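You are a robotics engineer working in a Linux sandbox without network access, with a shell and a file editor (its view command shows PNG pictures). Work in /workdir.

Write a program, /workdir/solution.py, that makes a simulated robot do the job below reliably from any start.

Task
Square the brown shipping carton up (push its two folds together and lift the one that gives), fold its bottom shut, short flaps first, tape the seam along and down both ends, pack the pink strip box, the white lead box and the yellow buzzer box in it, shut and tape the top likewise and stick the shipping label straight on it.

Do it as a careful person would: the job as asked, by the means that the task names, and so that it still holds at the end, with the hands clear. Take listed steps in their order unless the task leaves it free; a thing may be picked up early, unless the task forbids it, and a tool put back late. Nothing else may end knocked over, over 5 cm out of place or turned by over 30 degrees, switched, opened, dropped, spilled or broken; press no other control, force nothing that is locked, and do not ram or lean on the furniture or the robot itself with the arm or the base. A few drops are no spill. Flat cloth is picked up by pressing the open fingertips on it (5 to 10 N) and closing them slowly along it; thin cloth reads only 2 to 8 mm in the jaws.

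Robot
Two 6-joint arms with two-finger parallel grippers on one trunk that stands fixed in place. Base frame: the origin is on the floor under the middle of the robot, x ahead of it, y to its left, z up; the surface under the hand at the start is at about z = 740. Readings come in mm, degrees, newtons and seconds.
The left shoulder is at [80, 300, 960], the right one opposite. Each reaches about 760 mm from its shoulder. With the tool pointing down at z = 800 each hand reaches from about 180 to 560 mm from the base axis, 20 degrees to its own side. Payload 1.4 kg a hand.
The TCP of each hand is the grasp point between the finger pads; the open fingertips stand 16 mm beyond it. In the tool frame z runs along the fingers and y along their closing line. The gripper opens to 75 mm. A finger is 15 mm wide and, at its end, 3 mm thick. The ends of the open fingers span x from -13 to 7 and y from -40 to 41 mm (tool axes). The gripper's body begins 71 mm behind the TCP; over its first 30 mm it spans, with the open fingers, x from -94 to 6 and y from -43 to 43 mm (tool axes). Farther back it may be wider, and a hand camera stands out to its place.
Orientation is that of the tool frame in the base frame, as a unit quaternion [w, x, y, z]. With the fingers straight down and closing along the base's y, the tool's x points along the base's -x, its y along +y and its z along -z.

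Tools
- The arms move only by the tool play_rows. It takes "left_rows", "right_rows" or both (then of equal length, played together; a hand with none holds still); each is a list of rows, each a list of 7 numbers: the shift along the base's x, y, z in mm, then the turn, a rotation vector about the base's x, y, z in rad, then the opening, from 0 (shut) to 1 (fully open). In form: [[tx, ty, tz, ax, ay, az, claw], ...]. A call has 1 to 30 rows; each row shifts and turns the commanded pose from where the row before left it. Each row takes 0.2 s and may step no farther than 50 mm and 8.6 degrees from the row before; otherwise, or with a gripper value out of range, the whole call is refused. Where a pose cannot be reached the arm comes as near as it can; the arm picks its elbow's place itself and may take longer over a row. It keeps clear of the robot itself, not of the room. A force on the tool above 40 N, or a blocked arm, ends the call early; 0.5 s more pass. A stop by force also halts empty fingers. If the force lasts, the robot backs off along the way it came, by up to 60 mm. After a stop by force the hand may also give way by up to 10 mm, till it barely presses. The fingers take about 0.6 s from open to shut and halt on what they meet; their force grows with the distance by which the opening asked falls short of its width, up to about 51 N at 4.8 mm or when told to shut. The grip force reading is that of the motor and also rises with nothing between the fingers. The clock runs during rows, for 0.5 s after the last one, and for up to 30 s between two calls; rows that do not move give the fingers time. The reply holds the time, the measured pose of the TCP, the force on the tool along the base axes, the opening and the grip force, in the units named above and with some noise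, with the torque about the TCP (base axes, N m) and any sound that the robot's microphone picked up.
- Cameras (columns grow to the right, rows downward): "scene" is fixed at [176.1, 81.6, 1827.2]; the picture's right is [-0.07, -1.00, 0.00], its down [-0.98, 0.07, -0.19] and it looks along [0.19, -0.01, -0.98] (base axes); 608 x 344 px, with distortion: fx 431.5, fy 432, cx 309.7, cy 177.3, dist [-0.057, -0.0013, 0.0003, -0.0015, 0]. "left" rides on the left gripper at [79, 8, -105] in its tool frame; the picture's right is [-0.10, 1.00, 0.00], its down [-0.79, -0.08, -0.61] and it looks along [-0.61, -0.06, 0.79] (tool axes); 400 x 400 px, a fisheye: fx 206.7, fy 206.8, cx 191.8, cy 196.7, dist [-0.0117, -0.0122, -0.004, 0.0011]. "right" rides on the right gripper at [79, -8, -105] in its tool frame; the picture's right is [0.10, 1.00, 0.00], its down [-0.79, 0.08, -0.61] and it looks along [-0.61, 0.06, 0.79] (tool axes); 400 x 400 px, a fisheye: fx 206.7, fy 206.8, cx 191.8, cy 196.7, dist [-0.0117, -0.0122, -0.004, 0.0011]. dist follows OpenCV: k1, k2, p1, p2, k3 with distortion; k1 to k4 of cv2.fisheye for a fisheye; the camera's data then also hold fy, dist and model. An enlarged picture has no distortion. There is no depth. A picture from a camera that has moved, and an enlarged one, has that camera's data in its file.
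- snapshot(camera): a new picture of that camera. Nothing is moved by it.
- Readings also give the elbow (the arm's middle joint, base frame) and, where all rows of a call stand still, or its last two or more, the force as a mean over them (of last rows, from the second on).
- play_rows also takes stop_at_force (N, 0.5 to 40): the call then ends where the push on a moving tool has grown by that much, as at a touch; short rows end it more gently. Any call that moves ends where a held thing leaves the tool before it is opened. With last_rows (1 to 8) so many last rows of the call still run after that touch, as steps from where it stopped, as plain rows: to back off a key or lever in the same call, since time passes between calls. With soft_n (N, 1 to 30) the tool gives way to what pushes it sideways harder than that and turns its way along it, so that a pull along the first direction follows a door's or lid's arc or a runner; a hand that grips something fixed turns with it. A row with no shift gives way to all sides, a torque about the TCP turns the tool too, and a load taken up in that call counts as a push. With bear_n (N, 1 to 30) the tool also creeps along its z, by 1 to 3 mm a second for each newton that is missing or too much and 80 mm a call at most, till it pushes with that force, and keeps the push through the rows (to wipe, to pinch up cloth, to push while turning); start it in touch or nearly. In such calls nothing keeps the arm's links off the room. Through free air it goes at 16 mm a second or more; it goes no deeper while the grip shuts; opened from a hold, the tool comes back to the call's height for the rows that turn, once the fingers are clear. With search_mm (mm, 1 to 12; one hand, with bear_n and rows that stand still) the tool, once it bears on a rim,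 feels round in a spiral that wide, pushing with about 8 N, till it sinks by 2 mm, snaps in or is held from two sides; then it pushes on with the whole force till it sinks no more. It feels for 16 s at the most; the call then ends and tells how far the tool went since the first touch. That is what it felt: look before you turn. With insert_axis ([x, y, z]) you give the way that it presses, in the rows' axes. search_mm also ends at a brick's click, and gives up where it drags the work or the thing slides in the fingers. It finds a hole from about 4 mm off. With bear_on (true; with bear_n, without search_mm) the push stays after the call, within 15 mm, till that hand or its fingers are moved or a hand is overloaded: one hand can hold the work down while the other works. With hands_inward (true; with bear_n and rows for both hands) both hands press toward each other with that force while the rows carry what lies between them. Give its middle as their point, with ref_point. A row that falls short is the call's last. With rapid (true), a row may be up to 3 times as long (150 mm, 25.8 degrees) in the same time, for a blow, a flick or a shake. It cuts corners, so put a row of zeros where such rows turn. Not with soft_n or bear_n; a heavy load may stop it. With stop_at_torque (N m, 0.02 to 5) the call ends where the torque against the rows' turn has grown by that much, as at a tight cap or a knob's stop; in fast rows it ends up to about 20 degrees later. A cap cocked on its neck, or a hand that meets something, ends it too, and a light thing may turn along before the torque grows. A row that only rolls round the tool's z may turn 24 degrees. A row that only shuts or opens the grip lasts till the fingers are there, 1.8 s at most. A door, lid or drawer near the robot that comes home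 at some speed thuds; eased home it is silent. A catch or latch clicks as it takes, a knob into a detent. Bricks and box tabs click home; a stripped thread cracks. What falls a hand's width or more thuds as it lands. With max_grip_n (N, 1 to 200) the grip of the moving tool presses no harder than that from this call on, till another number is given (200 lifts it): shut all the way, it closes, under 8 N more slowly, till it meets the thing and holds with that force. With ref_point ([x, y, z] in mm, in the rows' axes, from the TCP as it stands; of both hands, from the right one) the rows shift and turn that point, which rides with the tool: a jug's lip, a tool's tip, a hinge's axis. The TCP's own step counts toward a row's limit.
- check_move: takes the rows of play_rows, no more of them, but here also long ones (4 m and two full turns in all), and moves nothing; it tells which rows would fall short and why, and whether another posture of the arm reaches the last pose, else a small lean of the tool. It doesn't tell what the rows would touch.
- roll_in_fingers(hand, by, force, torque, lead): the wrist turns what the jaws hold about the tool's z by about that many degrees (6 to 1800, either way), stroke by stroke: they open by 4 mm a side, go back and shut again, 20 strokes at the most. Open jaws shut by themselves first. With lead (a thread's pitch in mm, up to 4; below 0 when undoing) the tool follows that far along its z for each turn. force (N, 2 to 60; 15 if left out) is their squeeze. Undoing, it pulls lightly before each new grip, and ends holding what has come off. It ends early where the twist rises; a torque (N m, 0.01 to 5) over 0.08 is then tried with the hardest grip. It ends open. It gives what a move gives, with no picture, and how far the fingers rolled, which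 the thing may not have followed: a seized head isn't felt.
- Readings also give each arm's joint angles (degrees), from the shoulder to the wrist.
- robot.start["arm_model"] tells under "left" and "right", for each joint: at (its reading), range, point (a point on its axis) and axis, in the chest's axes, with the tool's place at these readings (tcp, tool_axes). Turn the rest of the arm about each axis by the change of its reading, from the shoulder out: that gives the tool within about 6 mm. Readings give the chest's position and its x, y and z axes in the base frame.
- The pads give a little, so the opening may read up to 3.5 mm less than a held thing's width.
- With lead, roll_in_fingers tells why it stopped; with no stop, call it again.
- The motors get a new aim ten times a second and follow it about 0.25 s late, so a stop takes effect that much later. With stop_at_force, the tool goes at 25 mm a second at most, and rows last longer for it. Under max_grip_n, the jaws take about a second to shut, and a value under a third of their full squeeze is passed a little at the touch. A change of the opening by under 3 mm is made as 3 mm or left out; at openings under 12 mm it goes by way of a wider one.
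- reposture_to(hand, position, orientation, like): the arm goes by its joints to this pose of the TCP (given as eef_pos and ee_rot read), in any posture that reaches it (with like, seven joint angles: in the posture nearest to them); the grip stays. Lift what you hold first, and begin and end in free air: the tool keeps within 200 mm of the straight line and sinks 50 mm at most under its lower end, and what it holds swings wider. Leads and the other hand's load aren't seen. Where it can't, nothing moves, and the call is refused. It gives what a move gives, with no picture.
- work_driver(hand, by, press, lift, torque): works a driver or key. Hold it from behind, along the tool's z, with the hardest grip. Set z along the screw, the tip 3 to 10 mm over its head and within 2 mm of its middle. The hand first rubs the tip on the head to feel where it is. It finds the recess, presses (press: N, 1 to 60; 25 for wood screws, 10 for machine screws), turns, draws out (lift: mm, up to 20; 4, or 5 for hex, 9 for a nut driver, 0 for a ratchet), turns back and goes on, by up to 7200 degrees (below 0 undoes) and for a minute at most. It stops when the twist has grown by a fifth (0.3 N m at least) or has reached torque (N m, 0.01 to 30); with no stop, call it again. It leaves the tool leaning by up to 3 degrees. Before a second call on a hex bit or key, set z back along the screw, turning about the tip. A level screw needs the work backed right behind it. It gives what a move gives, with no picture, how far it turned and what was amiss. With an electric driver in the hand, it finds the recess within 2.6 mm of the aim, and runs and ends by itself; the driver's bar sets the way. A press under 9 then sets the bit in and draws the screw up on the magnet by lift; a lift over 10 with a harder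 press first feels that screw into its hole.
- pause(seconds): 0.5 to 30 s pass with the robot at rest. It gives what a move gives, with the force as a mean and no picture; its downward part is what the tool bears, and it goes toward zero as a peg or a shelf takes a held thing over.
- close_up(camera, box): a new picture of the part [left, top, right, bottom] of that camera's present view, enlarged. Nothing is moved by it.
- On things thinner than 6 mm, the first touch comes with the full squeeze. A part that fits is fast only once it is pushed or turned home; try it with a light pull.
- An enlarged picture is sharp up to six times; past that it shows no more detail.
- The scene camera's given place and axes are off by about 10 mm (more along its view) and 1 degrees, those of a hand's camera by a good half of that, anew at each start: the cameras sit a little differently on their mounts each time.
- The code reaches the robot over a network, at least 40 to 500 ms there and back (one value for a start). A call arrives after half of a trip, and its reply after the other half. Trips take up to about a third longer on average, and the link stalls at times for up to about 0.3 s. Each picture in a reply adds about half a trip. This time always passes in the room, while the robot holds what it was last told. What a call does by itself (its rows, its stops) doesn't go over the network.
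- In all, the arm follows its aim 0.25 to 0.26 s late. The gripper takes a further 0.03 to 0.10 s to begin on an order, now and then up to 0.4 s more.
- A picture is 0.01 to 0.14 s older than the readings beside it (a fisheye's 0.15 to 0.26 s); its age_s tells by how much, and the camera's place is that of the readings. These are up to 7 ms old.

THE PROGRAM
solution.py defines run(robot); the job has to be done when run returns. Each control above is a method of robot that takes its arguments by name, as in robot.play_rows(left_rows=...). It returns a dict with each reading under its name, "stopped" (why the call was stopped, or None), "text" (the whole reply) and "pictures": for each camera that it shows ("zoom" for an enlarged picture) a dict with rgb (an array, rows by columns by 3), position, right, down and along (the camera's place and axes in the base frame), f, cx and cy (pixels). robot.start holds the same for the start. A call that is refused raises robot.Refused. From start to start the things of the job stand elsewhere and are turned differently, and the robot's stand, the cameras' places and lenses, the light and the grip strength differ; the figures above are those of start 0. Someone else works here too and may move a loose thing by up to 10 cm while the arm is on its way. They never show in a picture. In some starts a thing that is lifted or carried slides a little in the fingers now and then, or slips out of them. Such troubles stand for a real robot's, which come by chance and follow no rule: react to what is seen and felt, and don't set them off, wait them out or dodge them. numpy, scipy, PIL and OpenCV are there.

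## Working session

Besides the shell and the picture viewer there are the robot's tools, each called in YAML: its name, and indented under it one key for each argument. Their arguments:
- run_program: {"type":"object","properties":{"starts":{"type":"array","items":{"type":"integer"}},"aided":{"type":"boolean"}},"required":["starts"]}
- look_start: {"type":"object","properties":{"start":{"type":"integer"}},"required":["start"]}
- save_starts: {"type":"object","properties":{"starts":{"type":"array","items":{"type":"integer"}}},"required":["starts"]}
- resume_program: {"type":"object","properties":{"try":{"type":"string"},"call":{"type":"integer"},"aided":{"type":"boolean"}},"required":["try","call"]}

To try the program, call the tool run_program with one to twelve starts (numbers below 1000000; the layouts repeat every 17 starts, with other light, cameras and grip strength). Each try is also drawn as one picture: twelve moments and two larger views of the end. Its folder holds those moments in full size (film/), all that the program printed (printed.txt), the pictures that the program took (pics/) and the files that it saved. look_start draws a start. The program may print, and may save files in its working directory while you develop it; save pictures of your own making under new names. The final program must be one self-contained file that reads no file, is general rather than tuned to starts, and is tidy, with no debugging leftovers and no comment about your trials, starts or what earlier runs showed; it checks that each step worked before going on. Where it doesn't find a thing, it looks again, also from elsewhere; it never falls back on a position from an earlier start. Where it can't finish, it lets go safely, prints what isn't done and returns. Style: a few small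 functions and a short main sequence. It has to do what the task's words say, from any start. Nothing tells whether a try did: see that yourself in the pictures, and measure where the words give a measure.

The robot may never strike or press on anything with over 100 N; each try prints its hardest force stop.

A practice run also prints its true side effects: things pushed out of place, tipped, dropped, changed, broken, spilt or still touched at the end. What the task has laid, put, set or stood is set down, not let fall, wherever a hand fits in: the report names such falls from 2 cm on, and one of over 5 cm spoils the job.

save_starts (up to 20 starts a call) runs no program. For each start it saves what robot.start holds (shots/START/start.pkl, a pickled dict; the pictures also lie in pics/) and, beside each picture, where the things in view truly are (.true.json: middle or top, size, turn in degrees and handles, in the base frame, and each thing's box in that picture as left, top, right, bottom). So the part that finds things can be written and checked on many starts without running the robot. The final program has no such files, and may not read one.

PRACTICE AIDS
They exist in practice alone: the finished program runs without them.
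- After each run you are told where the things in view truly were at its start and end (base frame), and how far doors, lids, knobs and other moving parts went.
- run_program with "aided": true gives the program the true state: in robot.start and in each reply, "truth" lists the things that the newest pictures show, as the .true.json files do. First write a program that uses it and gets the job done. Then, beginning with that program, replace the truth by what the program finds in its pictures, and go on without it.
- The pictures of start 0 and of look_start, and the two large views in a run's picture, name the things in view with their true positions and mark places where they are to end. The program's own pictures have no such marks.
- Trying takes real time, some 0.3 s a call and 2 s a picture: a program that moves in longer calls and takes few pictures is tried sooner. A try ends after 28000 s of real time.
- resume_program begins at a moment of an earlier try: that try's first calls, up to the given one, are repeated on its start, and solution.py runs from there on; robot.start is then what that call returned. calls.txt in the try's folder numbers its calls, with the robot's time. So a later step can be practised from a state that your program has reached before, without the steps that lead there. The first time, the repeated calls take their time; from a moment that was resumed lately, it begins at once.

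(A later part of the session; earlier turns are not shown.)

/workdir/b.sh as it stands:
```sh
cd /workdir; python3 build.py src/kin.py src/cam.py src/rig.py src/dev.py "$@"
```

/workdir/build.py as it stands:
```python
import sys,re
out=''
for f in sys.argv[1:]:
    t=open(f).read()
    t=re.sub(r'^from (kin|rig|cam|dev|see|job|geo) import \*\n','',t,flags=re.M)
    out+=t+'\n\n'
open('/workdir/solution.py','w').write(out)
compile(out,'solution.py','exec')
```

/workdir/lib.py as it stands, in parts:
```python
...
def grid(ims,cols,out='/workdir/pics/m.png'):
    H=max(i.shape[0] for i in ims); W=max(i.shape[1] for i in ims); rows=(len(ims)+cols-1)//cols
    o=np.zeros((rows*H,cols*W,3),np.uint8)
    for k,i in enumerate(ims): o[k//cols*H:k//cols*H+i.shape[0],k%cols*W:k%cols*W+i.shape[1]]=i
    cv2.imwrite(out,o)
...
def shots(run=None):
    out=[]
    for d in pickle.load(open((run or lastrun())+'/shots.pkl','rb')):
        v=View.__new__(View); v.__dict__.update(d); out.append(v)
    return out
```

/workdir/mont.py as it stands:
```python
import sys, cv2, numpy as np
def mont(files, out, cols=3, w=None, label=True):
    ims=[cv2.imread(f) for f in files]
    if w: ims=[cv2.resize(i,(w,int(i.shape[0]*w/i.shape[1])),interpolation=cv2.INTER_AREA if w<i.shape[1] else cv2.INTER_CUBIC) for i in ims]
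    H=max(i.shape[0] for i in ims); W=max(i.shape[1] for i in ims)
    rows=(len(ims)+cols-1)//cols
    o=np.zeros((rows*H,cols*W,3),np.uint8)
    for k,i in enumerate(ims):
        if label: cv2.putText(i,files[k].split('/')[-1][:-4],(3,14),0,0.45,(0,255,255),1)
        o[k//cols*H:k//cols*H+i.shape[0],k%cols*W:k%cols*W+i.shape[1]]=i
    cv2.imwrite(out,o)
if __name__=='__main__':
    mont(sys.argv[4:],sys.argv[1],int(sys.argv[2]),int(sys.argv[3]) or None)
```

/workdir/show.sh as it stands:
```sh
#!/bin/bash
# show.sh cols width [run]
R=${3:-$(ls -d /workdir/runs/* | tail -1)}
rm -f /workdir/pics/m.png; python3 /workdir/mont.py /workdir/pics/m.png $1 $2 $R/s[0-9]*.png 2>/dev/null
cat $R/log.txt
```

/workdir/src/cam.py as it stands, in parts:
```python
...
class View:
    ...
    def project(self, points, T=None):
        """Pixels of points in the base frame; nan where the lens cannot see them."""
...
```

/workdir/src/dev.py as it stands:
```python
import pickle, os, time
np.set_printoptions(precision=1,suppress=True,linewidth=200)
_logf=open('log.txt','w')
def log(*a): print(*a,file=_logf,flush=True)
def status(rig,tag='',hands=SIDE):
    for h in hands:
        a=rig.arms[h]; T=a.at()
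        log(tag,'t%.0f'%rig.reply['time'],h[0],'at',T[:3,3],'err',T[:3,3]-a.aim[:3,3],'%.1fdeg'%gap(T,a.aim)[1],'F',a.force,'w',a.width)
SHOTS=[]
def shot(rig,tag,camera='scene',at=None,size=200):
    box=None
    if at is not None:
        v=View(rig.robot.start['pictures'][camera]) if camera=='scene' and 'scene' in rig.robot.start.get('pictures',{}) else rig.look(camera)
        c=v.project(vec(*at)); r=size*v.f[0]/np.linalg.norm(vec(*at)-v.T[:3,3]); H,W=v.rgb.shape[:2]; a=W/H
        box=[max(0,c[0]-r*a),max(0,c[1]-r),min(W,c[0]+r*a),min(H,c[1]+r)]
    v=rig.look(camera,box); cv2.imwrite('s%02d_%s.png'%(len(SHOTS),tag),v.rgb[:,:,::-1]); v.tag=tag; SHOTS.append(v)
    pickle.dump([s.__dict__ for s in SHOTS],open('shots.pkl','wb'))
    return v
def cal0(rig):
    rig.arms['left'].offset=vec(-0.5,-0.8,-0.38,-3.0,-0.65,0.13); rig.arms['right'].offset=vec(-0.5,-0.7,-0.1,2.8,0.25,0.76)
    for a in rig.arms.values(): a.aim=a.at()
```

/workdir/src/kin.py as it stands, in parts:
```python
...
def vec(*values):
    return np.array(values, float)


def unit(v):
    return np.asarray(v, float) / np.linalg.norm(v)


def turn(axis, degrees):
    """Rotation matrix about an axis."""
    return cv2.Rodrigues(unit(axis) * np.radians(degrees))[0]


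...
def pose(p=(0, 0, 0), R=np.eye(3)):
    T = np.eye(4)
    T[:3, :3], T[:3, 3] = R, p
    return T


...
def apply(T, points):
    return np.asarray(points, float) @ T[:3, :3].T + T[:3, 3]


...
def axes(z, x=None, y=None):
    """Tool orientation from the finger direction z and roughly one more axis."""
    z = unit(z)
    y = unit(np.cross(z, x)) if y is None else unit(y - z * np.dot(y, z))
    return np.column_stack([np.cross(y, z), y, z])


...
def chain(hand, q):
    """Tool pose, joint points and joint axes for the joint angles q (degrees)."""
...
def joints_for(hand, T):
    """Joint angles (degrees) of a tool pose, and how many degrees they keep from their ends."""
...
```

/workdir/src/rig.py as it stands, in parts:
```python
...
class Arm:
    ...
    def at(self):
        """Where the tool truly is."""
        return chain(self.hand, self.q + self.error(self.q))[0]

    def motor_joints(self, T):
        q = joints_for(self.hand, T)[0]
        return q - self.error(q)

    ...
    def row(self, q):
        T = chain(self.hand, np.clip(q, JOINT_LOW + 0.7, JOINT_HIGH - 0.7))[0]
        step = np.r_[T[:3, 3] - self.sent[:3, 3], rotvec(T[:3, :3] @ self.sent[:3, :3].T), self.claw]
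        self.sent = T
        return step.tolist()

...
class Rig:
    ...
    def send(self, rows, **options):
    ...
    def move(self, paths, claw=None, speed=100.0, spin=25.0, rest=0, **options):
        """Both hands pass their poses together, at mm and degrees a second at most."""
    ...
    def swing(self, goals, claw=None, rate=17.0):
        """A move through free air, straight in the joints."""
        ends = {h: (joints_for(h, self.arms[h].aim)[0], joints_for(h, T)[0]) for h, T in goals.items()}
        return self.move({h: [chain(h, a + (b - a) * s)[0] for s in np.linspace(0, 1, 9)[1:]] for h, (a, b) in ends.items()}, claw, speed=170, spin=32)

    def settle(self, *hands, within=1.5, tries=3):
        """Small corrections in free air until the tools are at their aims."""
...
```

View /workdir/pics/m.png

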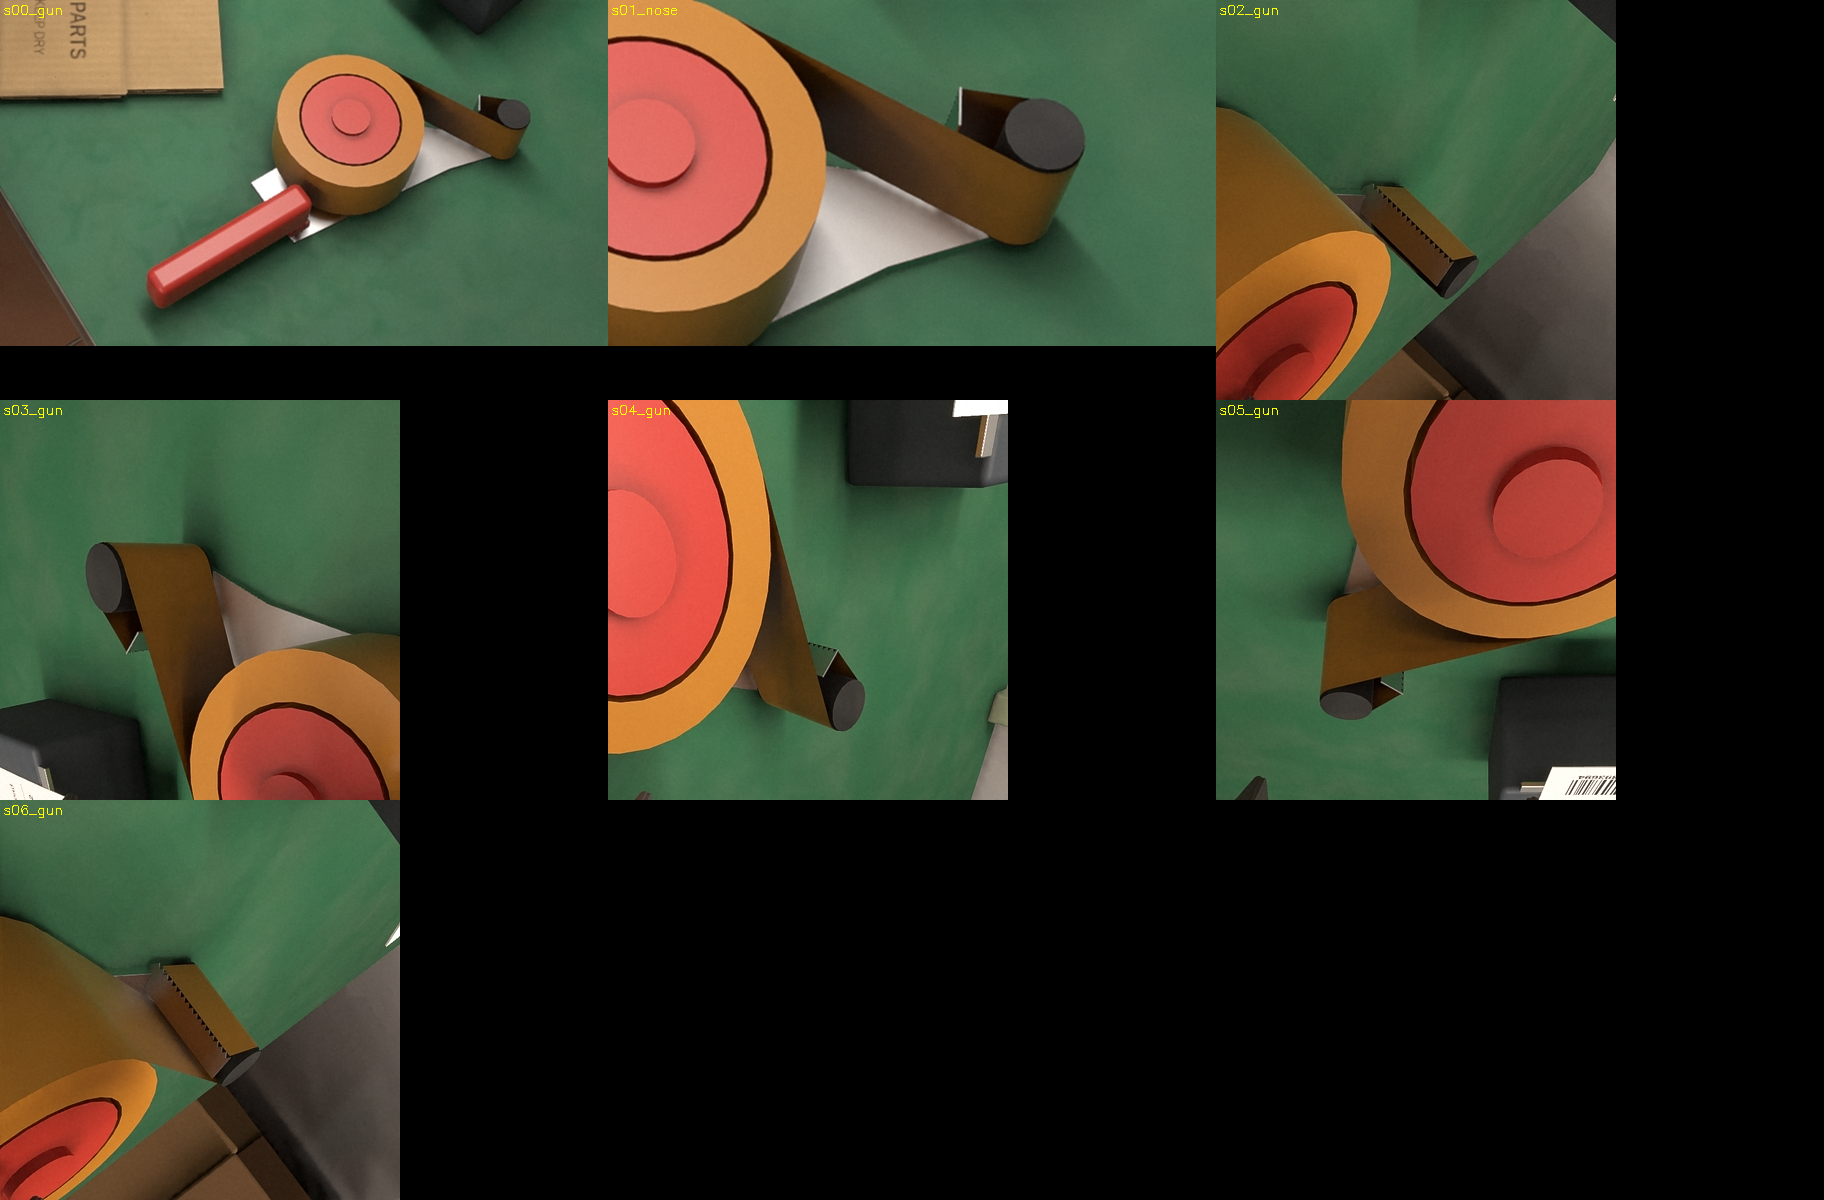

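```bash
cd /workdir; cat >> lib.py <<'EOF'
def rectify(v,F,x0,x1,y0,y1,s=3,gridmm=20):
    xs=np.arange(x0,x1,1/s); ys=np.arange(y1,y0,-1/s); g=np.stack(np.meshgrid(xs,ys),-1); P=apply(F,np.dstack([g,0*g[...,0]]))
    px=np.nan_to_num(v.project(P),nan=-9).astype(np.float32); im=cv2.remap(v.rgb[:,:,::-1],px[...,0],px[...,1],cv2.INTER_CUBIC)
    for x in range(int(np.ceil(x0/gridmm))*gridmm,int(x1),gridmm):
        cv2.putText(im,str(x),(int((x-x0)*s),10),0,.33,(0,255,255),1)
        for y in range(int(np.ceil(y0/gridmm))*gridmm,int(y1),gridmm):
            cv2.circle(im,(int((x-x0)*s),int((y1-y)*s)),1,(255,255,0),-1); cv2.putText(im,str(y),(0,int((y1-y)*s)),0,.33,(0,255,255),1)
    return im
EOF
python3 - <<'EOF'
from lib import *
S=shots(); 
a=rectify(S[0],pose((483,-482,793)),-170,180,-90,90,3); b=rectify(S[1],pose((483,-482,793)),70,180,-80,10,6,10)
grid([np.hstack([a,b[:540]])],1)
EOF
```

```text
(no output)
```

View /workdir/pics/m.png

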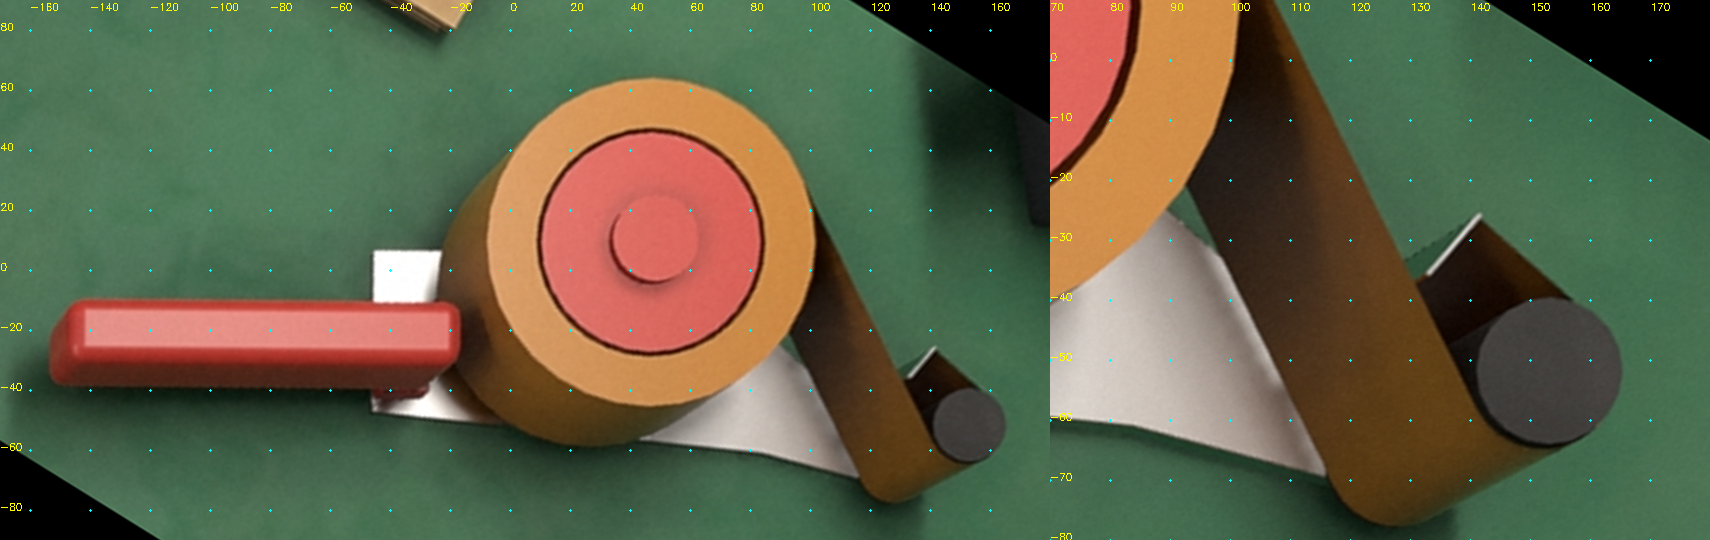

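```bash
cd /workdir; cat >> src/dev.py <<'EOF'
def truth(rig,cam='scene',say=True,r=None):
    r=r or rig.robot.snapshot(camera=cam); T={t['name'].replace('brown shipping carton','c').strip():t for t in r['truth']}
    if say: log('   T:',' '.join('%s=%.0f'%(''.join(w[0] for w in n.split()[1:]) if not n.startswith('c b') else 'K'+''.join(w[0] for w in n.split()[2:]),t['now']) for n,t in sorted(T.items()) if 'now' in t), {n:(t.get('centre',t.get('top')),t['yaw'],t.get('tilt')) for n,t in T.items() if n in ('c','c inside')})
    return T
TIP=vec(-3,0,16)
def tool(p,z,x=None,y=None,point=TIP):
    R=axes(z,x=x,y=y); return pose(np.asarray(p,float)-R@point,R)
EOF
cat > src/exp4.py <<'EOF'
def run(robot):
    rig=Rig(robot); cal0(rig); L,R=rig.arms['left'],rig.arms['right']
    C=pose((392,86,740),turn(Z,-87)); u,v=C[:3,0],C[:3,1]
    P=lambda a,z:apply(C,(a,0,z))
    lean=lambda d:turn(v,d)@-Z
    zl=unit(-Z+0.5*u); zr=unit(-Z-0.8*u)
    l=lambda a,z:tool(P(a,z),zl,x=-v); r=lambda a,z:tool(P(a,z),zr,x=-v)
    rig.swing({'left':l(-128,60),'right':r(280,60)},claw={'left':0,'right':0})
    rig.move({'left':l(-128,3),'right':r(280,3)},speed=60); rig.settle('left','right'); status(rig,'down')
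    rig.move({'left':l(-112,1),'right':r(262,1)},speed=30); status(rig,'touch'); truth(rig)
    shot(rig,'touch',at=P(75,30),size=160); shot(rig,'r','right')
    for th in (0,5,10,20,40,60,75,90):
        a=np.radians(th)
        rig.move({'left':l(-106,0),'right':r(110+150*np.cos(a)-8,2+150*np.sin(a)-th/90*15)},speed=40); status(rig,str(th)); truth(rig)
        if th in (10,40,90): shot(rig,str(th),at=P(75,30),size=160)
    shot(rig,'r','right')
    rig.move({'left':l(-135,20),'right':r(200,170)},speed=40); truth(rig); shot(rig,'free',at=P(75,30),size=160)
    robot.pause(seconds=10); truth(rig)
EOF
./b.sh src/exp4.py
```

```text
(no output)
```

run_program:
  starts: [0]
  aided: true

```text
start 0: the program ran to its end; ended at 36 s after 34 calls; force stops 0; side effects: none; picture: runs/009_start0/film.png
truly, at the start (base frame, mm): pink strip box middle [420.0, 270.0, 758.0], turned 171.0 degrees; brown shipping carton inside top [348.0, 84.0, 818.0], turned -87.0 degrees; white lead box middle [317.0, 406.0, 759.0], turned -175.0 degrees; yellow buzzer box middle [477.0, 471.0, 757.0], turned 65.0 degrees; shipping label middle [613.0, -229.0, 815.0], turned -101.0 degrees; brown shipping carton back bottom flap middle [311.0, -68.0, 751.0], turned to 0.0 degrees (shut 90.0, open 0.0); brown shipping carton front bottom flap middle [303.0, 81.0, 742.0], turned to 0.0 degrees (shut 90.0, open 0.0); brown shipping carton left bottom flap middle [306.0, 117.0, 748.0], turned to 0.0 degrees (shut 90.0, open 0.0); brown shipping carton back wall middle [400.0, -64.0, 751.0], turned to 178.0 degrees (shut 90.0, open 0.0); brown shipping carton left wall middle [390.0, 121.0, 748.0], turned to 2.0 degrees (shut 90.0, open 0.0); brown shipping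 carton back top flap middle [489.0, -59.0, 751.0], turned to 0.0 degrees (shut 90.0, open 0.0); brown shipping carton front top flap middle [481.0, 91.0, 742.0], turned to 0.0 degrees (shut 90.0, open 0.0); brown shipping carton left top flap middle [475.0, 126.0, 748.0], turned to 0.0 degrees (shut 90.0, open 0.0)
truly, at the end (base frame, mm): brown shipping carton middle [390.0, 130.0, 742.0], turned -87.0 degrees; pink strip box middle [416.0, 334.0, 758.0], turned 166.0 degrees; brown shipping carton inside top [345.0, 127.0, 818.0], turned -87.0 degrees; white lead box middle [317.0, 406.0, 759.0], turned -175.0 degrees; yellow buzzer box middle [477.0, 471.0, 757.0], turned 65.0 degrees; shipping label middle [613.0, -229.0, 815.0], turned -101.0 degrees; brown shipping carton left wall middle [388.0, 165.0, 748.0], turned to 2.0 degrees (shut 90.0, open 0.0); brown shipping carton left bottom flap middle [303.0, 160.0, 748.0], turned to 0.1 degrees (shut 90.0, open 0.0); brown shipping carton left top flap middle [472.0, 170.0, 748.0], turned to 0.1 degrees (shut 90.0, open 0.0); brown shipping carton front bottom flap middle [301.0, 125.0, 742.0], turned to 0.0 degrees (shut 90.0, open 0.0); brown shipping carton front top flap middle [478.0, 135.0, 742.0], turned to -0.0 degrees (shut 90.0, open 0.0); brown shipping carton right wall middle [400.0, -55.0, 744.0], turned to 2.0 degrees (shut 90.0, open 0.0); brown shipping carton back wall middle [398.0, -20.0, 751.0], turned to 178.0 degrees (shut 90.0, open 0.0); brown shipping carton right bottom flap middle [315.0, -60.0, 744.0], turned to -0.0 degrees (shut 90.0, open 0.0); brown shipping carton back top flap middle [487.0, -15.0, 751.0], turned to 0.5 degrees (shut 90.0, open 0.0); brown shipping carton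 back bottom flap middle [310.0, -25.0, 751.0], turned to 0.4 degrees (shut 90.0, open 0.0)
truly, parts that move: brown shipping carton back bottom flap turns from 90 (shut) to 0 (open) degrees: 0 at the start, 0 to 0.4 on the way, 0.4 at the end; brown shipping carton front bottom flap turns from 90 (shut) to 0 (open) degrees: 0 at the start, 0 to 0 on the way, 0 at the end; brown shipping carton left bottom flap turns from 90 (shut) to 0 (open) degrees: 0 at the start, 0 to 0.1 on the way, 0.1 at the end; brown shipping carton back wall turns from 90 (shut) to 0 (open) degrees: 178 at the start, 178 to 178 on the way, 178 at the end; brown shipping carton left wall turns from 90 (shut) to 0 (open) degrees: 2 at the start, 2 to 2 on the way, 2 at the end; brown shipping carton back top flap turns from 90 (shut) to 0 (open) degrees: 0 at the start, 0 to 0.5 on the way, 0.5 at the end; brown shipping carton front top flap turns from 90 (shut) to 0 (open) degrees: 0 at the start, 0 to 0 on the way, -0 at the end; brown shipping carton left top flap turns from 90 (shut) to 0 (open) degrees: 0 at the start, 0 to 0.1 on the way, 0.1 at the end
```

```bash
cd /workdir; ./show.sh 4 450
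```

```text
down t6 l at [380.7 222.5 756.1] err [-1.3  1.7 -1.2] 0.4deg F [ 2.2 -1.  -0.8] w 0.0
down t6 r at [ 400.9 -204.   755.4] err [-3.3 -0.3 -0.1] 0.8deg F [-0.2 -0.3  1.6] w 0.0
touch t8 l at [380.2 206.9 753.9] err [-2.6  2.1 -1.5] 0.5deg F [2.1 1.  0.2] w 0.0
touch t8 r at [ 401.4 -192.8  754. ] err [-1.8 -7.   0.5] 1.4deg F [ 4.3 -6.5  4.2] w 0.0
   T: Kbf=0 Ktf=0 Kw=178 fbf=0 ftf=0 lbf=0 ltf=0 lw=2 {'c inside': ([348.0, 84.0, 818.0], -87.0, None)}
0 t9 l at [380.4 205.7 753.5] err [-2.7  6.9 -0.8] 1.0deg F [1.1 3.9 4.5] w 0.0
0 t9 r at [ 402.7 -178.1  755.1] err [-0.  -2.3  0.6] 0.6deg F [ 3.2 -1.1 -1.4] w 0.0
   T: Kbf=0 Ktf=0 Kw=178 fbf=0 ftf=0 lbf=0 ltf=0 lw=2 rbf=-0 rw=2 {'c': ([392.0, 91.0, 742.0], -87.0, 0), 'c inside': ([347.0, 89.0, 818.0], -87.0, None)}
5 t10 l at [380.4 205.7 753.5] err [-2.7  6.9 -0.8] 1.0deg F [0.1 4.7 6. ] w 0.0
5 t10 r at [ 397.9 -176.9  762. ] err [-4.8 -1.7 -4.7] 1.2deg F [ 3.1 -2.2 -1.9] w 0.0
   T: Kbf=0 Ktf=0 Kw=178 fbf=0 ftf=0 lbf=0 ltf=0 lw=2 rbf=-0 rw=2 {'c': ([391.0, 93.0, 743.0], -88.0, 1), 'c inside': ([346.0, 92.0, 820.0], -88.0, None)}
10 t12 l at [380.4 205.7 753.5] err [-2.7  6.9 -0.8] 1.0deg F [-0.8  3.8  6.5] w 0.0
10 t12 r at [ 394.3 -176.5  771.3] err [-8.3 -3.  -7.6] 2.0deg F [ 0.1 -2.1 -2.7] w 0.0
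   T: Kbf=0 Ktf=0 Kw=178 fbf=0 ftf=0 lbf=0 ltf=0 lw=2 rbf=-0 rw=2 {'c': ([390.0, 93.0, 746.0], -88.0, 2), 'c inside': ([345.0, 95.0, 823.0], -88.0, None)}
20 t13 l at [380.4 205.7 753.5] err [-2.7  6.9 -0.8] 1.0deg F [0.3 4.  5.4] w 0.0
20 t13 r at [ 403.6 -173.1  796.9] err [ 1.3 -6.3 -5.6] 1.0deg F [ 0.  -2.  -2.6] w 0.0
   T: Kbf=0 Ktf=0 Kw=178 fbf=0 ftf=0 lbf=0 ltf=0 lw=2 rbf=-0 rw=2 {'c': ([392.0, 95.0, 754.0], -87.0, 6), 'c inside': ([347.0, 100.0, 830.0], -87.0, None)}
40 t16 l at [380.4 206.  753.3] err [-2.7  7.1 -1. ] 1.1deg F [0.2 4.1 6. ] w 0.0
40 t16 r at [ 409.6 -163.4  834.6] err [  8.7 -22.7  -9.6] 4.8deg F [ 1.1 -7.9 -0.9] w 0.0
   T: Kbf=0 Ktf=0 Kw=178 fbf=0 ftf=0 lbf=0 ltf=0 lw=2 rbf=-0 rw=2 {'c': ([394.0, 97.0, 765.0], -85.0, 12), 'c inside': ([348.0, 110.0, 840.0], -85.0, None)}
60 t18 l at [380.  206.2 753.3] err [-3.1  7.4 -1. ] 1.2deg F [-0.4  5.   6.1] w 0.0
60 t18 r at [ 420.  -149.7  863.1] err [ 21.2 -48.8 -11.3] 10.7deg F [  1.7 -15.    2.2] w 0.0
   T: Kbf=0 Ktf=0 Kw=178 fbf=0 ftf=0 lbf=0 ltf=0 lw=2 rbf=-0 rw=2 {'c': ([398.0, 101.0, 773.0], -83.0, 17), 'c inside': ([351.0, 117.0, 847.0], -83.0, None)}
75 t20 l at [379.7 209.7 753.4] err [-3.4 10.8 -0.9] 2.0deg F [0.3 7.4 9.1] w 0.0
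75 t20 r at [ 442.1 -133.5  877.3] err [ 45.2 -68.7  -9.6] 15.9deg F [  4.1 -19.6   5. ] w 0.0
   T: Kbf=0 Ktf=0 Kw=178 fbf=-0 ftf=0 lbf=0 ltf=0 lw=2 rbf=-0 rw=2 {'c': ([405.0, 107.0, 777.0], -79.0, 19), 'c inside': ([356.0, 123.0, 850.0], -79.0, None)}
90 t21 l at [378.8 211.8 753.4] err [-4.3 13.  -0.9] 2.7deg F [-0.8  7.   9.4] w 0.0
90 t21 r at [ 485.8 -103.8  898.7] err [ 91.  -77.8   9.2] 23.3deg F [  5.  -22.9   7.7] w 0.0
   T: Kbf=0 Ktf=0 Kw=178 fbf=-0 ftf=0 lbf=0 ltf=0 lw=2 rbf=-0 rw=2 {'c': ([419.0, 118.0, 785.0], -70.0, 23), 'c inside': ([367.0, 131.0, 856.0], -70.0, None)}
   T: Kbf=0 Ktf=0 Kw=178 fbf=0 ftf=-0 lbf=0 ltf=0 lw=2 rbf=-0 rw=2 {'c inside': ([345.0, 127.0, 818.0], -87.0, None)}
   T: Kbf=0 Ktf=0 Kw=178 fbf=0 ftf=-0 lbf=0 ltf=0 lw=2 rbf=-0 rw=2 {'c': ([390.0, 130.0, 742.0], -87.0, 0), 'c inside': ([345.0, 127.0, 818.0], -87.0, None)}
```

View /workdir/pics/m.png

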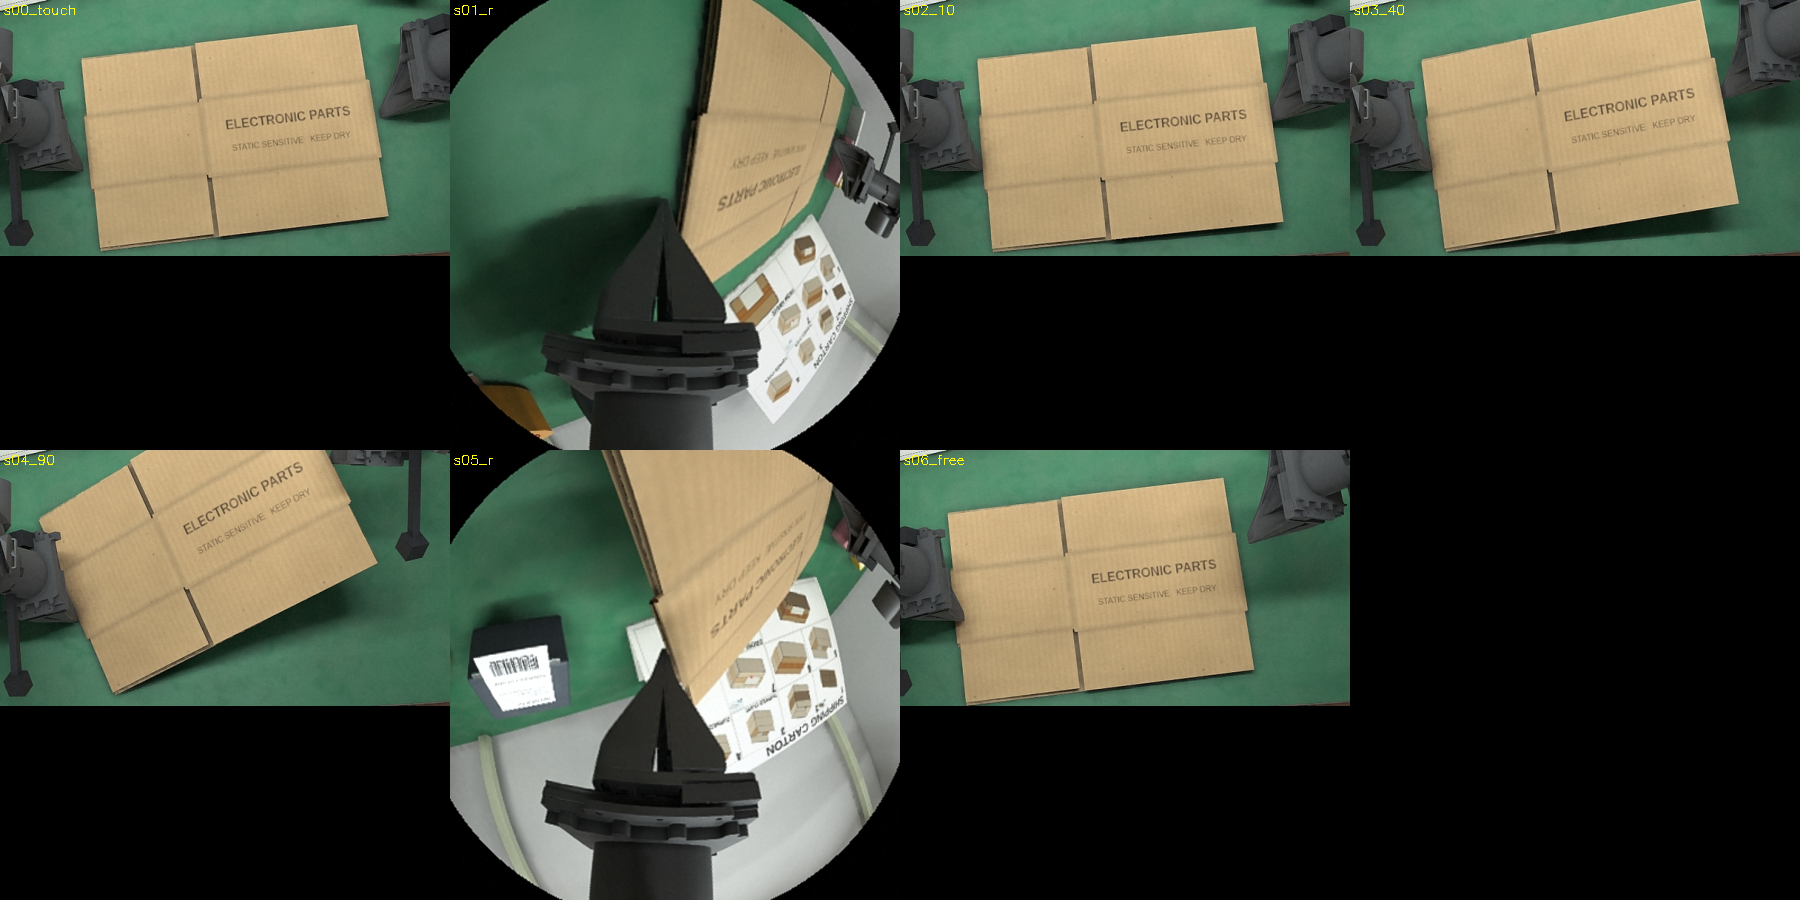

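```bash
cd /workdir; cat >> src/dev.py <<'EOF'
def jac(h,q,point=(0,0,0)):
    T,P,ax=chain(h,q); return np.cross(ax,apply(T,point)-P)/1000, ax
def torques(rig,h):
    a=rig.arms[h]; Jv,Jw=jac(h,a.q); tau=Jv@a.force+Jw@np.array(rig.reply[h+'_torque'])
    log('     ',h[0],'dq',a.q-joints_for(h,a.sent)[0],'tau',np.array2string(tau,precision=2))
KP=vec(80,80,80,10,10,10)
def push(rig,forces,n=3):
    rows={}
    for h,F in forces.items():
        a=rig.arms[h]; q=a.motor_joints(a.aim); goal=q+np.degrees(jac(h,q,TIP)[0]@F/KP); q0=joints_for(h,a.sent)[0]
        rows[h]=[a.row(q0+(goal-q0)*(k+1)/n) for k in range(n)]
    return rig.send(rows)
EOF
cat > src/exp4.py <<'EOF'
def run(robot):
    rig=Rig(robot); cal0(rig); L,R=rig.arms['left'],rig.arms['right']
    C=pose((392,86,740),turn(Z,-87)); u,v=C[:3,0],C[:3,1]
    P=lambda a,z:apply(C,(a,0,z))
    zl=unit(-Z+0.5*u); zr=unit(-Z-0.2*u)
    l=lambda a,z:tool(P(a,z),zl,x=-v); r=lambda a,z:tool(P(a,z),zr,x=-v)
    rig.swing({'left':l(-128,60),'right':r(280,60)},claw={'left':0,'right':0})
    rig.move({'left':l(-122,4),'right':r(275,8)},speed=60); rig.settle('left','right'); status(rig,'down')
    rig.move({'left':l(-112,2),'right':r(262,7)},speed=30); status(rig,'touch'); truth(rig)
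    shot(rig,'r','right',at=P(260,5),size=50); shot(rig,'l','left',at=P(-110,5),size=50)
    for F in (5,10,15,20,25,30,35):
        ok=push(rig,{'left':F*u,'right':-F*u}); status(rig,str(F)); torques(rig,'left'); torques(rig,'right'); T=truth(rig)
        if not ok or T['c left wall']['now']>5: break
    shot(rig,'r','right',at=P(260,5),size=50); shot(rig,'l','left',at=P(-110,5),size=50)
    shot(rig,'end',at=P(75,30),size=160)
EOF
./b.sh src/exp4.py
```

```text
(no output)
```

run_program:
  starts: [0]
  aided: true

```text
start 0: the program ran to its end; ended at 19 s after 30 calls; force stops 0; side effects: none; picture: runs/010_start0/film.png
truly, at the start (base frame, mm): pink strip box middle [420.0, 270.0, 758.0], turned 171.0 degrees; brown shipping carton inside top [348.0, 84.0, 818.0], turned -87.0 degrees; white lead box middle [317.0, 406.0, 759.0], turned -175.0 degrees; yellow buzzer box middle [477.0, 471.0, 757.0], turned 65.0 degrees; shipping label middle [613.0, -229.0, 815.0], turned -101.0 degrees; brown shipping carton back bottom flap middle [311.0, -68.0, 751.0], turned to 0.0 degrees (shut 90.0, open 0.0); brown shipping carton front bottom flap middle [303.0, 81.0, 742.0], turned to 0.0 degrees (shut 90.0, open 0.0); brown shipping carton left bottom flap middle [306.0, 117.0, 748.0], turned to 0.0 degrees (shut 90.0, open 0.0); brown shipping carton back wall middle [400.0, -64.0, 751.0], turned to 178.0 degrees (shut 90.0, open 0.0); brown shipping carton left wall middle [390.0, 121.0, 748.0], turned to 2.0 degrees (shut 90.0, open 0.0); brown shipping carton back top flap middle [489.0, -59.0, 751.0], turned to 0.0 degrees (shut 90.0, open 0.0); brown shipping carton front top flap middle [481.0, 91.0, 742.0], turned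 to 0.0 degrees (shut 90.0, open 0.0); brown shipping carton left top flap middle [475.0, 126.0, 748.0], turned to 0.0 degrees (shut 90.0, open 0.0)
truly, at the end (base frame, mm): pink strip box middle [420.0, 270.0, 758.0], turned 171.0 degrees; brown shipping carton inside top [343.0, 115.0, 818.0], turned -86.0 degrees; white lead box middle [317.0, 406.0, 759.0], turned -175.0 degrees; yellow buzzer box middle [477.0, 471.0, 757.0], turned 65.0 degrees; shipping label middle [613.0, -229.0, 815.0], turned -101.0 degrees; brown shipping carton back wall middle [399.0, -31.0, 751.0], turned to 178.0 degrees (shut 90.0, open 0.0); brown shipping carton left wall middle [385.0, 153.0, 748.0], turned to 2.0 degrees (shut 90.0, open 0.0); brown shipping carton front bottom flap middle [299.0, 112.0, 742.0], turned to 0.0 degrees (shut 90.0, open 0.0); brown shipping carton back bottom flap middle [310.0, -38.0, 751.0], turned to 0.0 degrees (shut 90.0, open 0.0); brown shipping carton left bottom flap middle [301.0, 147.0, 748.0], turned to 0.0 degrees (shut 90.0, open 0.0); brown shipping carton back top flap middle [487.0, -25.0, 751.0], turned to 0.0 degrees (shut 90.0, open 0.0); brown shipping carton front top flap middle [476.0, 125.0, 742.0], turned to 0.0 degrees (shut 90.0, open 0.0); brown shipping carton left top flap middle [470.0, 159.0, 748.0], turned to 0.0 degrees (shut 90.0, open 0.0); label feeder middle [638.0, -234.0, 777.0], turned -101.0 degrees; leaflet middle [710.0, 144.0, 873.0], turned -80.0 degrees; red tape gun middle [542.0, -391.0, 769.0], turned -10.0 degrees
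truly, parts that move: brown shipping carton back bottom flap turns from 90 (shut) to 0 (open) degrees: 0 at the start, 0 to 0 on the way, 0 at the end; brown shipping carton front bottom flap turns from 90 (shut) to 0 (open) degrees: 0 at the start, 0 to 0 on the way, 0 at the end; brown shipping carton left bottom flap turns from 90 (shut) to 0 (open) degrees: 0 at the start, 0 to 0 on the way, 0 at the end; brown shipping carton back wall turns from 90 (shut) to 0 (open) degrees: 178 at the start, 178 to 178 on the way, 178 at the end; brown shipping carton left wall turns from 90 (shut) to 0 (open) degrees: 2 at the start, 2 to 2 on the way, 2 at the end; brown shipping carton back top flap turns from 90 (shut) to 0 (open) degrees: 0 at the start, 0 to 0 on the way, 0 at the end; brown shipping carton front top flap turns from 90 (shut) to 0 (open) degrees: 0 at the start, 0 to 0 on the way, 0 at the end; brown shipping carton left top flap turns from 90 (shut) to 0 (open) degrees: 0 at the start, 0 to 0 on the way, 0 at the end
```

```bash
cd /workdir; ./show.sh 5 360 | cut -c1-170
```

```text
down t6 l at [382.1 214.4 758.3] err [-0.2 -0.4 -0. ] 0.3deg F [ 3.6  1.2 -1.6] w 0.0
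down t6 r at [ 402.1 -191.4  764.1] err [-1.5  0.5  0.4] 0.6deg F [-2.9 -0.3  0.2] w 0.0
touch t8 l at [381.1 205.7 756.4] err [-1.7  0.9  0.1] 0.1deg F [0.7 2.  0.7] w 0.0
touch t8 r at [ 404.8 -176.9  764.5] err [1.9 2.  1.8] 0.2deg F [-3.5 -0.9  1.5] w 0.0
   T: Kbf=0 Ktf=0 Kw=178 fbf=0 ftf=0 lbf=0 ltf=0 lw=2 {'c inside': ([348.0, 84.0, 818.0], -87.0, None)}
5 t10 l at [381.4 201.1 758.2] err [-1.3 -3.7  1.9] 1.1deg F [-1.5  3.   0.8] w 0.0
5 t10 r at [ 405.7 -173.   765.4] err [2.8 5.9 2.7] 1.2deg F [ 1.3 -3.6 -0.1] w 0.0
      l dq [ 0.9 -0.2  0.6  0.4  3.6  0.8] tau [0.74 0.09 0.56 0.39 0.47 0.15]
      r dq [-1.   0.1 -0.3  1.3 -4.  -0.9] tau [-1.43 -0.01 -0.1  -0.06 -0.71 -0.19]
   T: Kbf=0 Ktf=0 Kw=178 fbf=0 ftf=0 lbf=0 ltf=0 lw=2 rbf=-0 rw=2 {'c': ([391.0, 90.0, 742.0], -87.0, 0), 'c inside': ([347.0, 87.0, 818.0], -87.0, None)}
10 t11 l at [380.5 199.7 758.2] err [-2.3 -5.2  1.9] 1.5deg F [-1.4  7.9 -0.2] w 0.0
10 t11 r at [ 405.9 -171.   765.5] err [3.  7.9 2.8] 1.4deg F [ 1.7 -8.4 -0.7] w 0.0
      l dq [ 1.9 -0.   0.7  1.1  7.8  1.9] tau [2.27 0.39 0.71 0.35 1.4  0.36]
      r dq [-2.1  0.2 -0.1  2.4 -8.8 -1.9] tau [-3.25  0.4   0.36  0.16 -1.65 -0.37]
   T: Kbf=0 Ktf=0 Kw=178 fbf=0 ftf=0 lbf=0 ltf=0 lw=2 rbf=-0 rw=2 {'c': ([391.0, 90.0, 742.0], -87.0, 0), 'c inside': ([347.0, 87.0, 818.0], -87.0, None)}
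15 t12 l at [380.6 198.6 759.4] err [-2.1 -6.2  3.1] 1.9deg F [-2.2 12.4  1.2] w 0.0
15 t12 r at [ 405.8 -169.4  765.7] err [2.9 9.5 3. ] 1.7deg F [  2.  -11.9   0.3] w 0.0
      l dq [ 3.   0.   0.7  2.  12.   3. ] tau [3.58 0.15 0.92 0.61 2.01 0.52]
      r dq [ -3.3   0.4   0.2   3.6 -13.5  -3. ] tau [-4.54  0.16  0.41  0.32 -2.19 -0.53]
   T: Kbf=0 Ktf=0 Kw=178 fbf=0 ftf=0 lbf=0 ltf=0 lw=2 rbf=-0 rw=2 {'c': ([391.0, 90.0, 742.0], -86.0, 0), 'c inside': ([347.0, 87.0, 818.0], -86.0, None)}
20 t14 l at [375.9 140.2 787.6] err [ -6.8 -64.6  31.3] 17.1deg F [-1.2  0.7  0.2] w 0.0
20 t14 r at [393.9 -94.  785.7] err [-9.  84.9 23. ] 19.3deg F [-2.6 -0.1 -0.7] w 0.0
      l dq [0.3 0.1 0.4 0.9 1.5 0.6] tau [ 0.06  0.18  0.47  0.27  0.12 -0.01]
      r dq [-0.2  0.4  0.5  1.  -1.2 -1. ] tau [ 0.54  0.69  1.06  0.54  0.   -0.04]
   T: Kbf=0 Ktf=0 Kw=178 fbf=0 ftf=0 lbf=0 ltf=0 lw=2 rbf=-0 rw=2 {'c': ([388.0, 118.0, 742.0], -86.0, 0), 'c inside': ([343.0, 115.0, 818.0], -86.0, None)}
25 t15 l at [373.7 124.6 798.3] err [ -9.1 -80.3  42. ] 22.1deg F [-1.2  1.2  0.1] w 0.0
25 t15 r at [392.3 -72.  796.3] err [-10.5 106.9  33.6] 24.6deg F [-0.9 -0.6  0. ] w 0.0
      l dq [0.4 0.2 0.6 0.6 1.2 0.6] tau [0.13 0.19 0.48 0.25 0.19 0.06]
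      r dq [-0.2  0.5  0.2  0.9 -1.2 -0.7] tau [ 0.06  0.2   0.4   0.25 -0.1  -0.06]
   T: Kbf=0 Ktf=0 Kw=178 fbf=0 ftf=0 lbf=0 ltf=0 lw=2 rbf=-0 rw=2 {'c': ([388.0, 118.0, 742.0], -86.0, 0), 'c inside': ([343.0, 115.0, 818.0], -86.0, None)}
30 t17 l at [371.6 109.5 810.3] err [-11.2 -95.4  54. ] 26.6deg F [-0.3 -0.1 -1. ] w 0.0
30 t17 r at [388.  -52.1 806.4] err [-14.9 126.8  43.7] 30.1deg F [ 1.4 -0.4 -0.6] w 0.0
      l dq [0.3 0.3 0.2 1.  1.4 0.3] tau [-0.12  0.37  0.26  0.04  0.21  0.04]
      r dq [-0.3  0.7  0.4  0.4 -1.  -0.6] tau [-0.5   0.07 -0.27 -0.21 -0.32 -0.05]
   T: Kbf=0 Ktf=0 Kw=178 fbf=0 ftf=0 lbf=0 ltf=0 lw=2 rbf=-0 rw=2 {'c': ([388.0, 118.0, 742.0], -86.0, 0), 'c inside': ([343.0, 115.0, 818.0], -86.0, None)}
35 t18 l at [369.3  96.4 821.5] err [ -13.5 -108.4   65.2] 31.2deg F [-0.2  1.4 -0.4] w 0.0
35 t18 r at [380.5 -34.8 817.4] err [-22.4 144.1  54.7] 34.9deg F [-0.8 -0.7 -1.3] w 0.0
      l dq [0.4 0.3 0.3 0.3 1.5 0.3] tau [0.37 0.17 0.19 0.04 0.25 0.07]
      r dq [-0.3  0.7  0.6  0.8 -1.3 -0.9] tau [ 0.01  0.71  0.68  0.27 -0.23 -0.04]
   T: Kbf=0 Ktf=0 Kw=178 fbf=0 ftf=0 lbf=0 ltf=0 lw=2 rbf=-0 rw=2 {'c': ([388.0, 118.0, 742.0], -86.0, 0), 'c inside': ([343.0, 115.0, 818.0], -86.0, None)}
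```

View /workdir/pics/m.png

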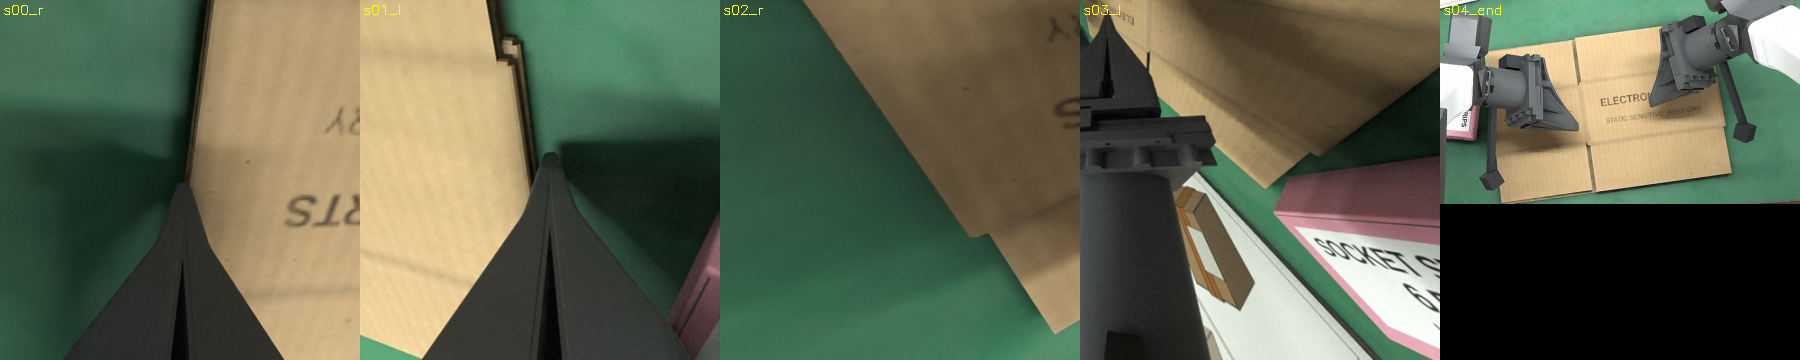

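```bash
cd /workdir; cat >> src/dev.py <<'EOF'
def brief(rig,cam='scene'):
    T=truth(rig,cam,False); c=T.get('c',{}); w=[T[n]['now'] for n in ('c left wall','c right wall') if n in T]
    log('     wall',w,c.get('centre'),c.get('yaw'),c.get('tilt'),'back',T.get('c back wall',{}).get('centre')); return T
def flat_frame(T):
    t=T['c inside']; R=turn(Z,t['yaw']); return pose(vec(*t['top'][:2],740)+44.5*R[:,1],R)
EOF
cat > src/exp4.py <<'EOF'
def run(robot):
    rig=Rig(robot); cal0(rig); L,R=rig.arms['left'],rig.arms['right']
    C=pose((392,86,740),turn(Z,-87))
    for kl,kr in ((0.5,0.1),(0.2,0.25),(0.2,0.6)):
        u,v=C[:3,0],C[:3,1]
        P=lambda a,z:apply(C,(a,0,z))
        zl=unit(-Z+kl*u); zr=unit(-Z-kr*u)
        l=lambda a,z:tool(P(a,z),zl,x=-v); r=lambda a,z:tool(P(a,z),zr,x=-v)
        rig.move({'left':l(-125,60),'right':r(280,60)},claw={'left':0,'right':0})
        rig.move({'left':l(-122,3),'right':r(275,3)},speed=60); rig.settle('left','right')
        rig.move({'left':l(-115,-1),'right':r(264,-1)},speed=30); status(rig,'touch'); 
        for F,up in ((8,0),(16,0),(24,0),(30,0),(30,3),(30,6),(30,9)):
            ok=push(rig,{'left':F*u-5*Z,'right':-F*u+(up-2)*Z}); log(F,up,L.at()[:3,3],L.force,R.at()[:3,3],R.force); T=brief(rig)
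            if not ok or T['c left wall']['now']>5 or abs(R.force[1])<F/2: break
        if T['c left wall']['now']>5: break
        push(rig,{'left':0*u,'right':0*u}); rig.move({'left':l(-125,60),'right':r(280,60)}); C=flat_frame(truth(rig))
    shot(rig,'end',at=P(75,30),size=160)
EOF
./b.sh src/exp4.py
```

```text
(no output)
```

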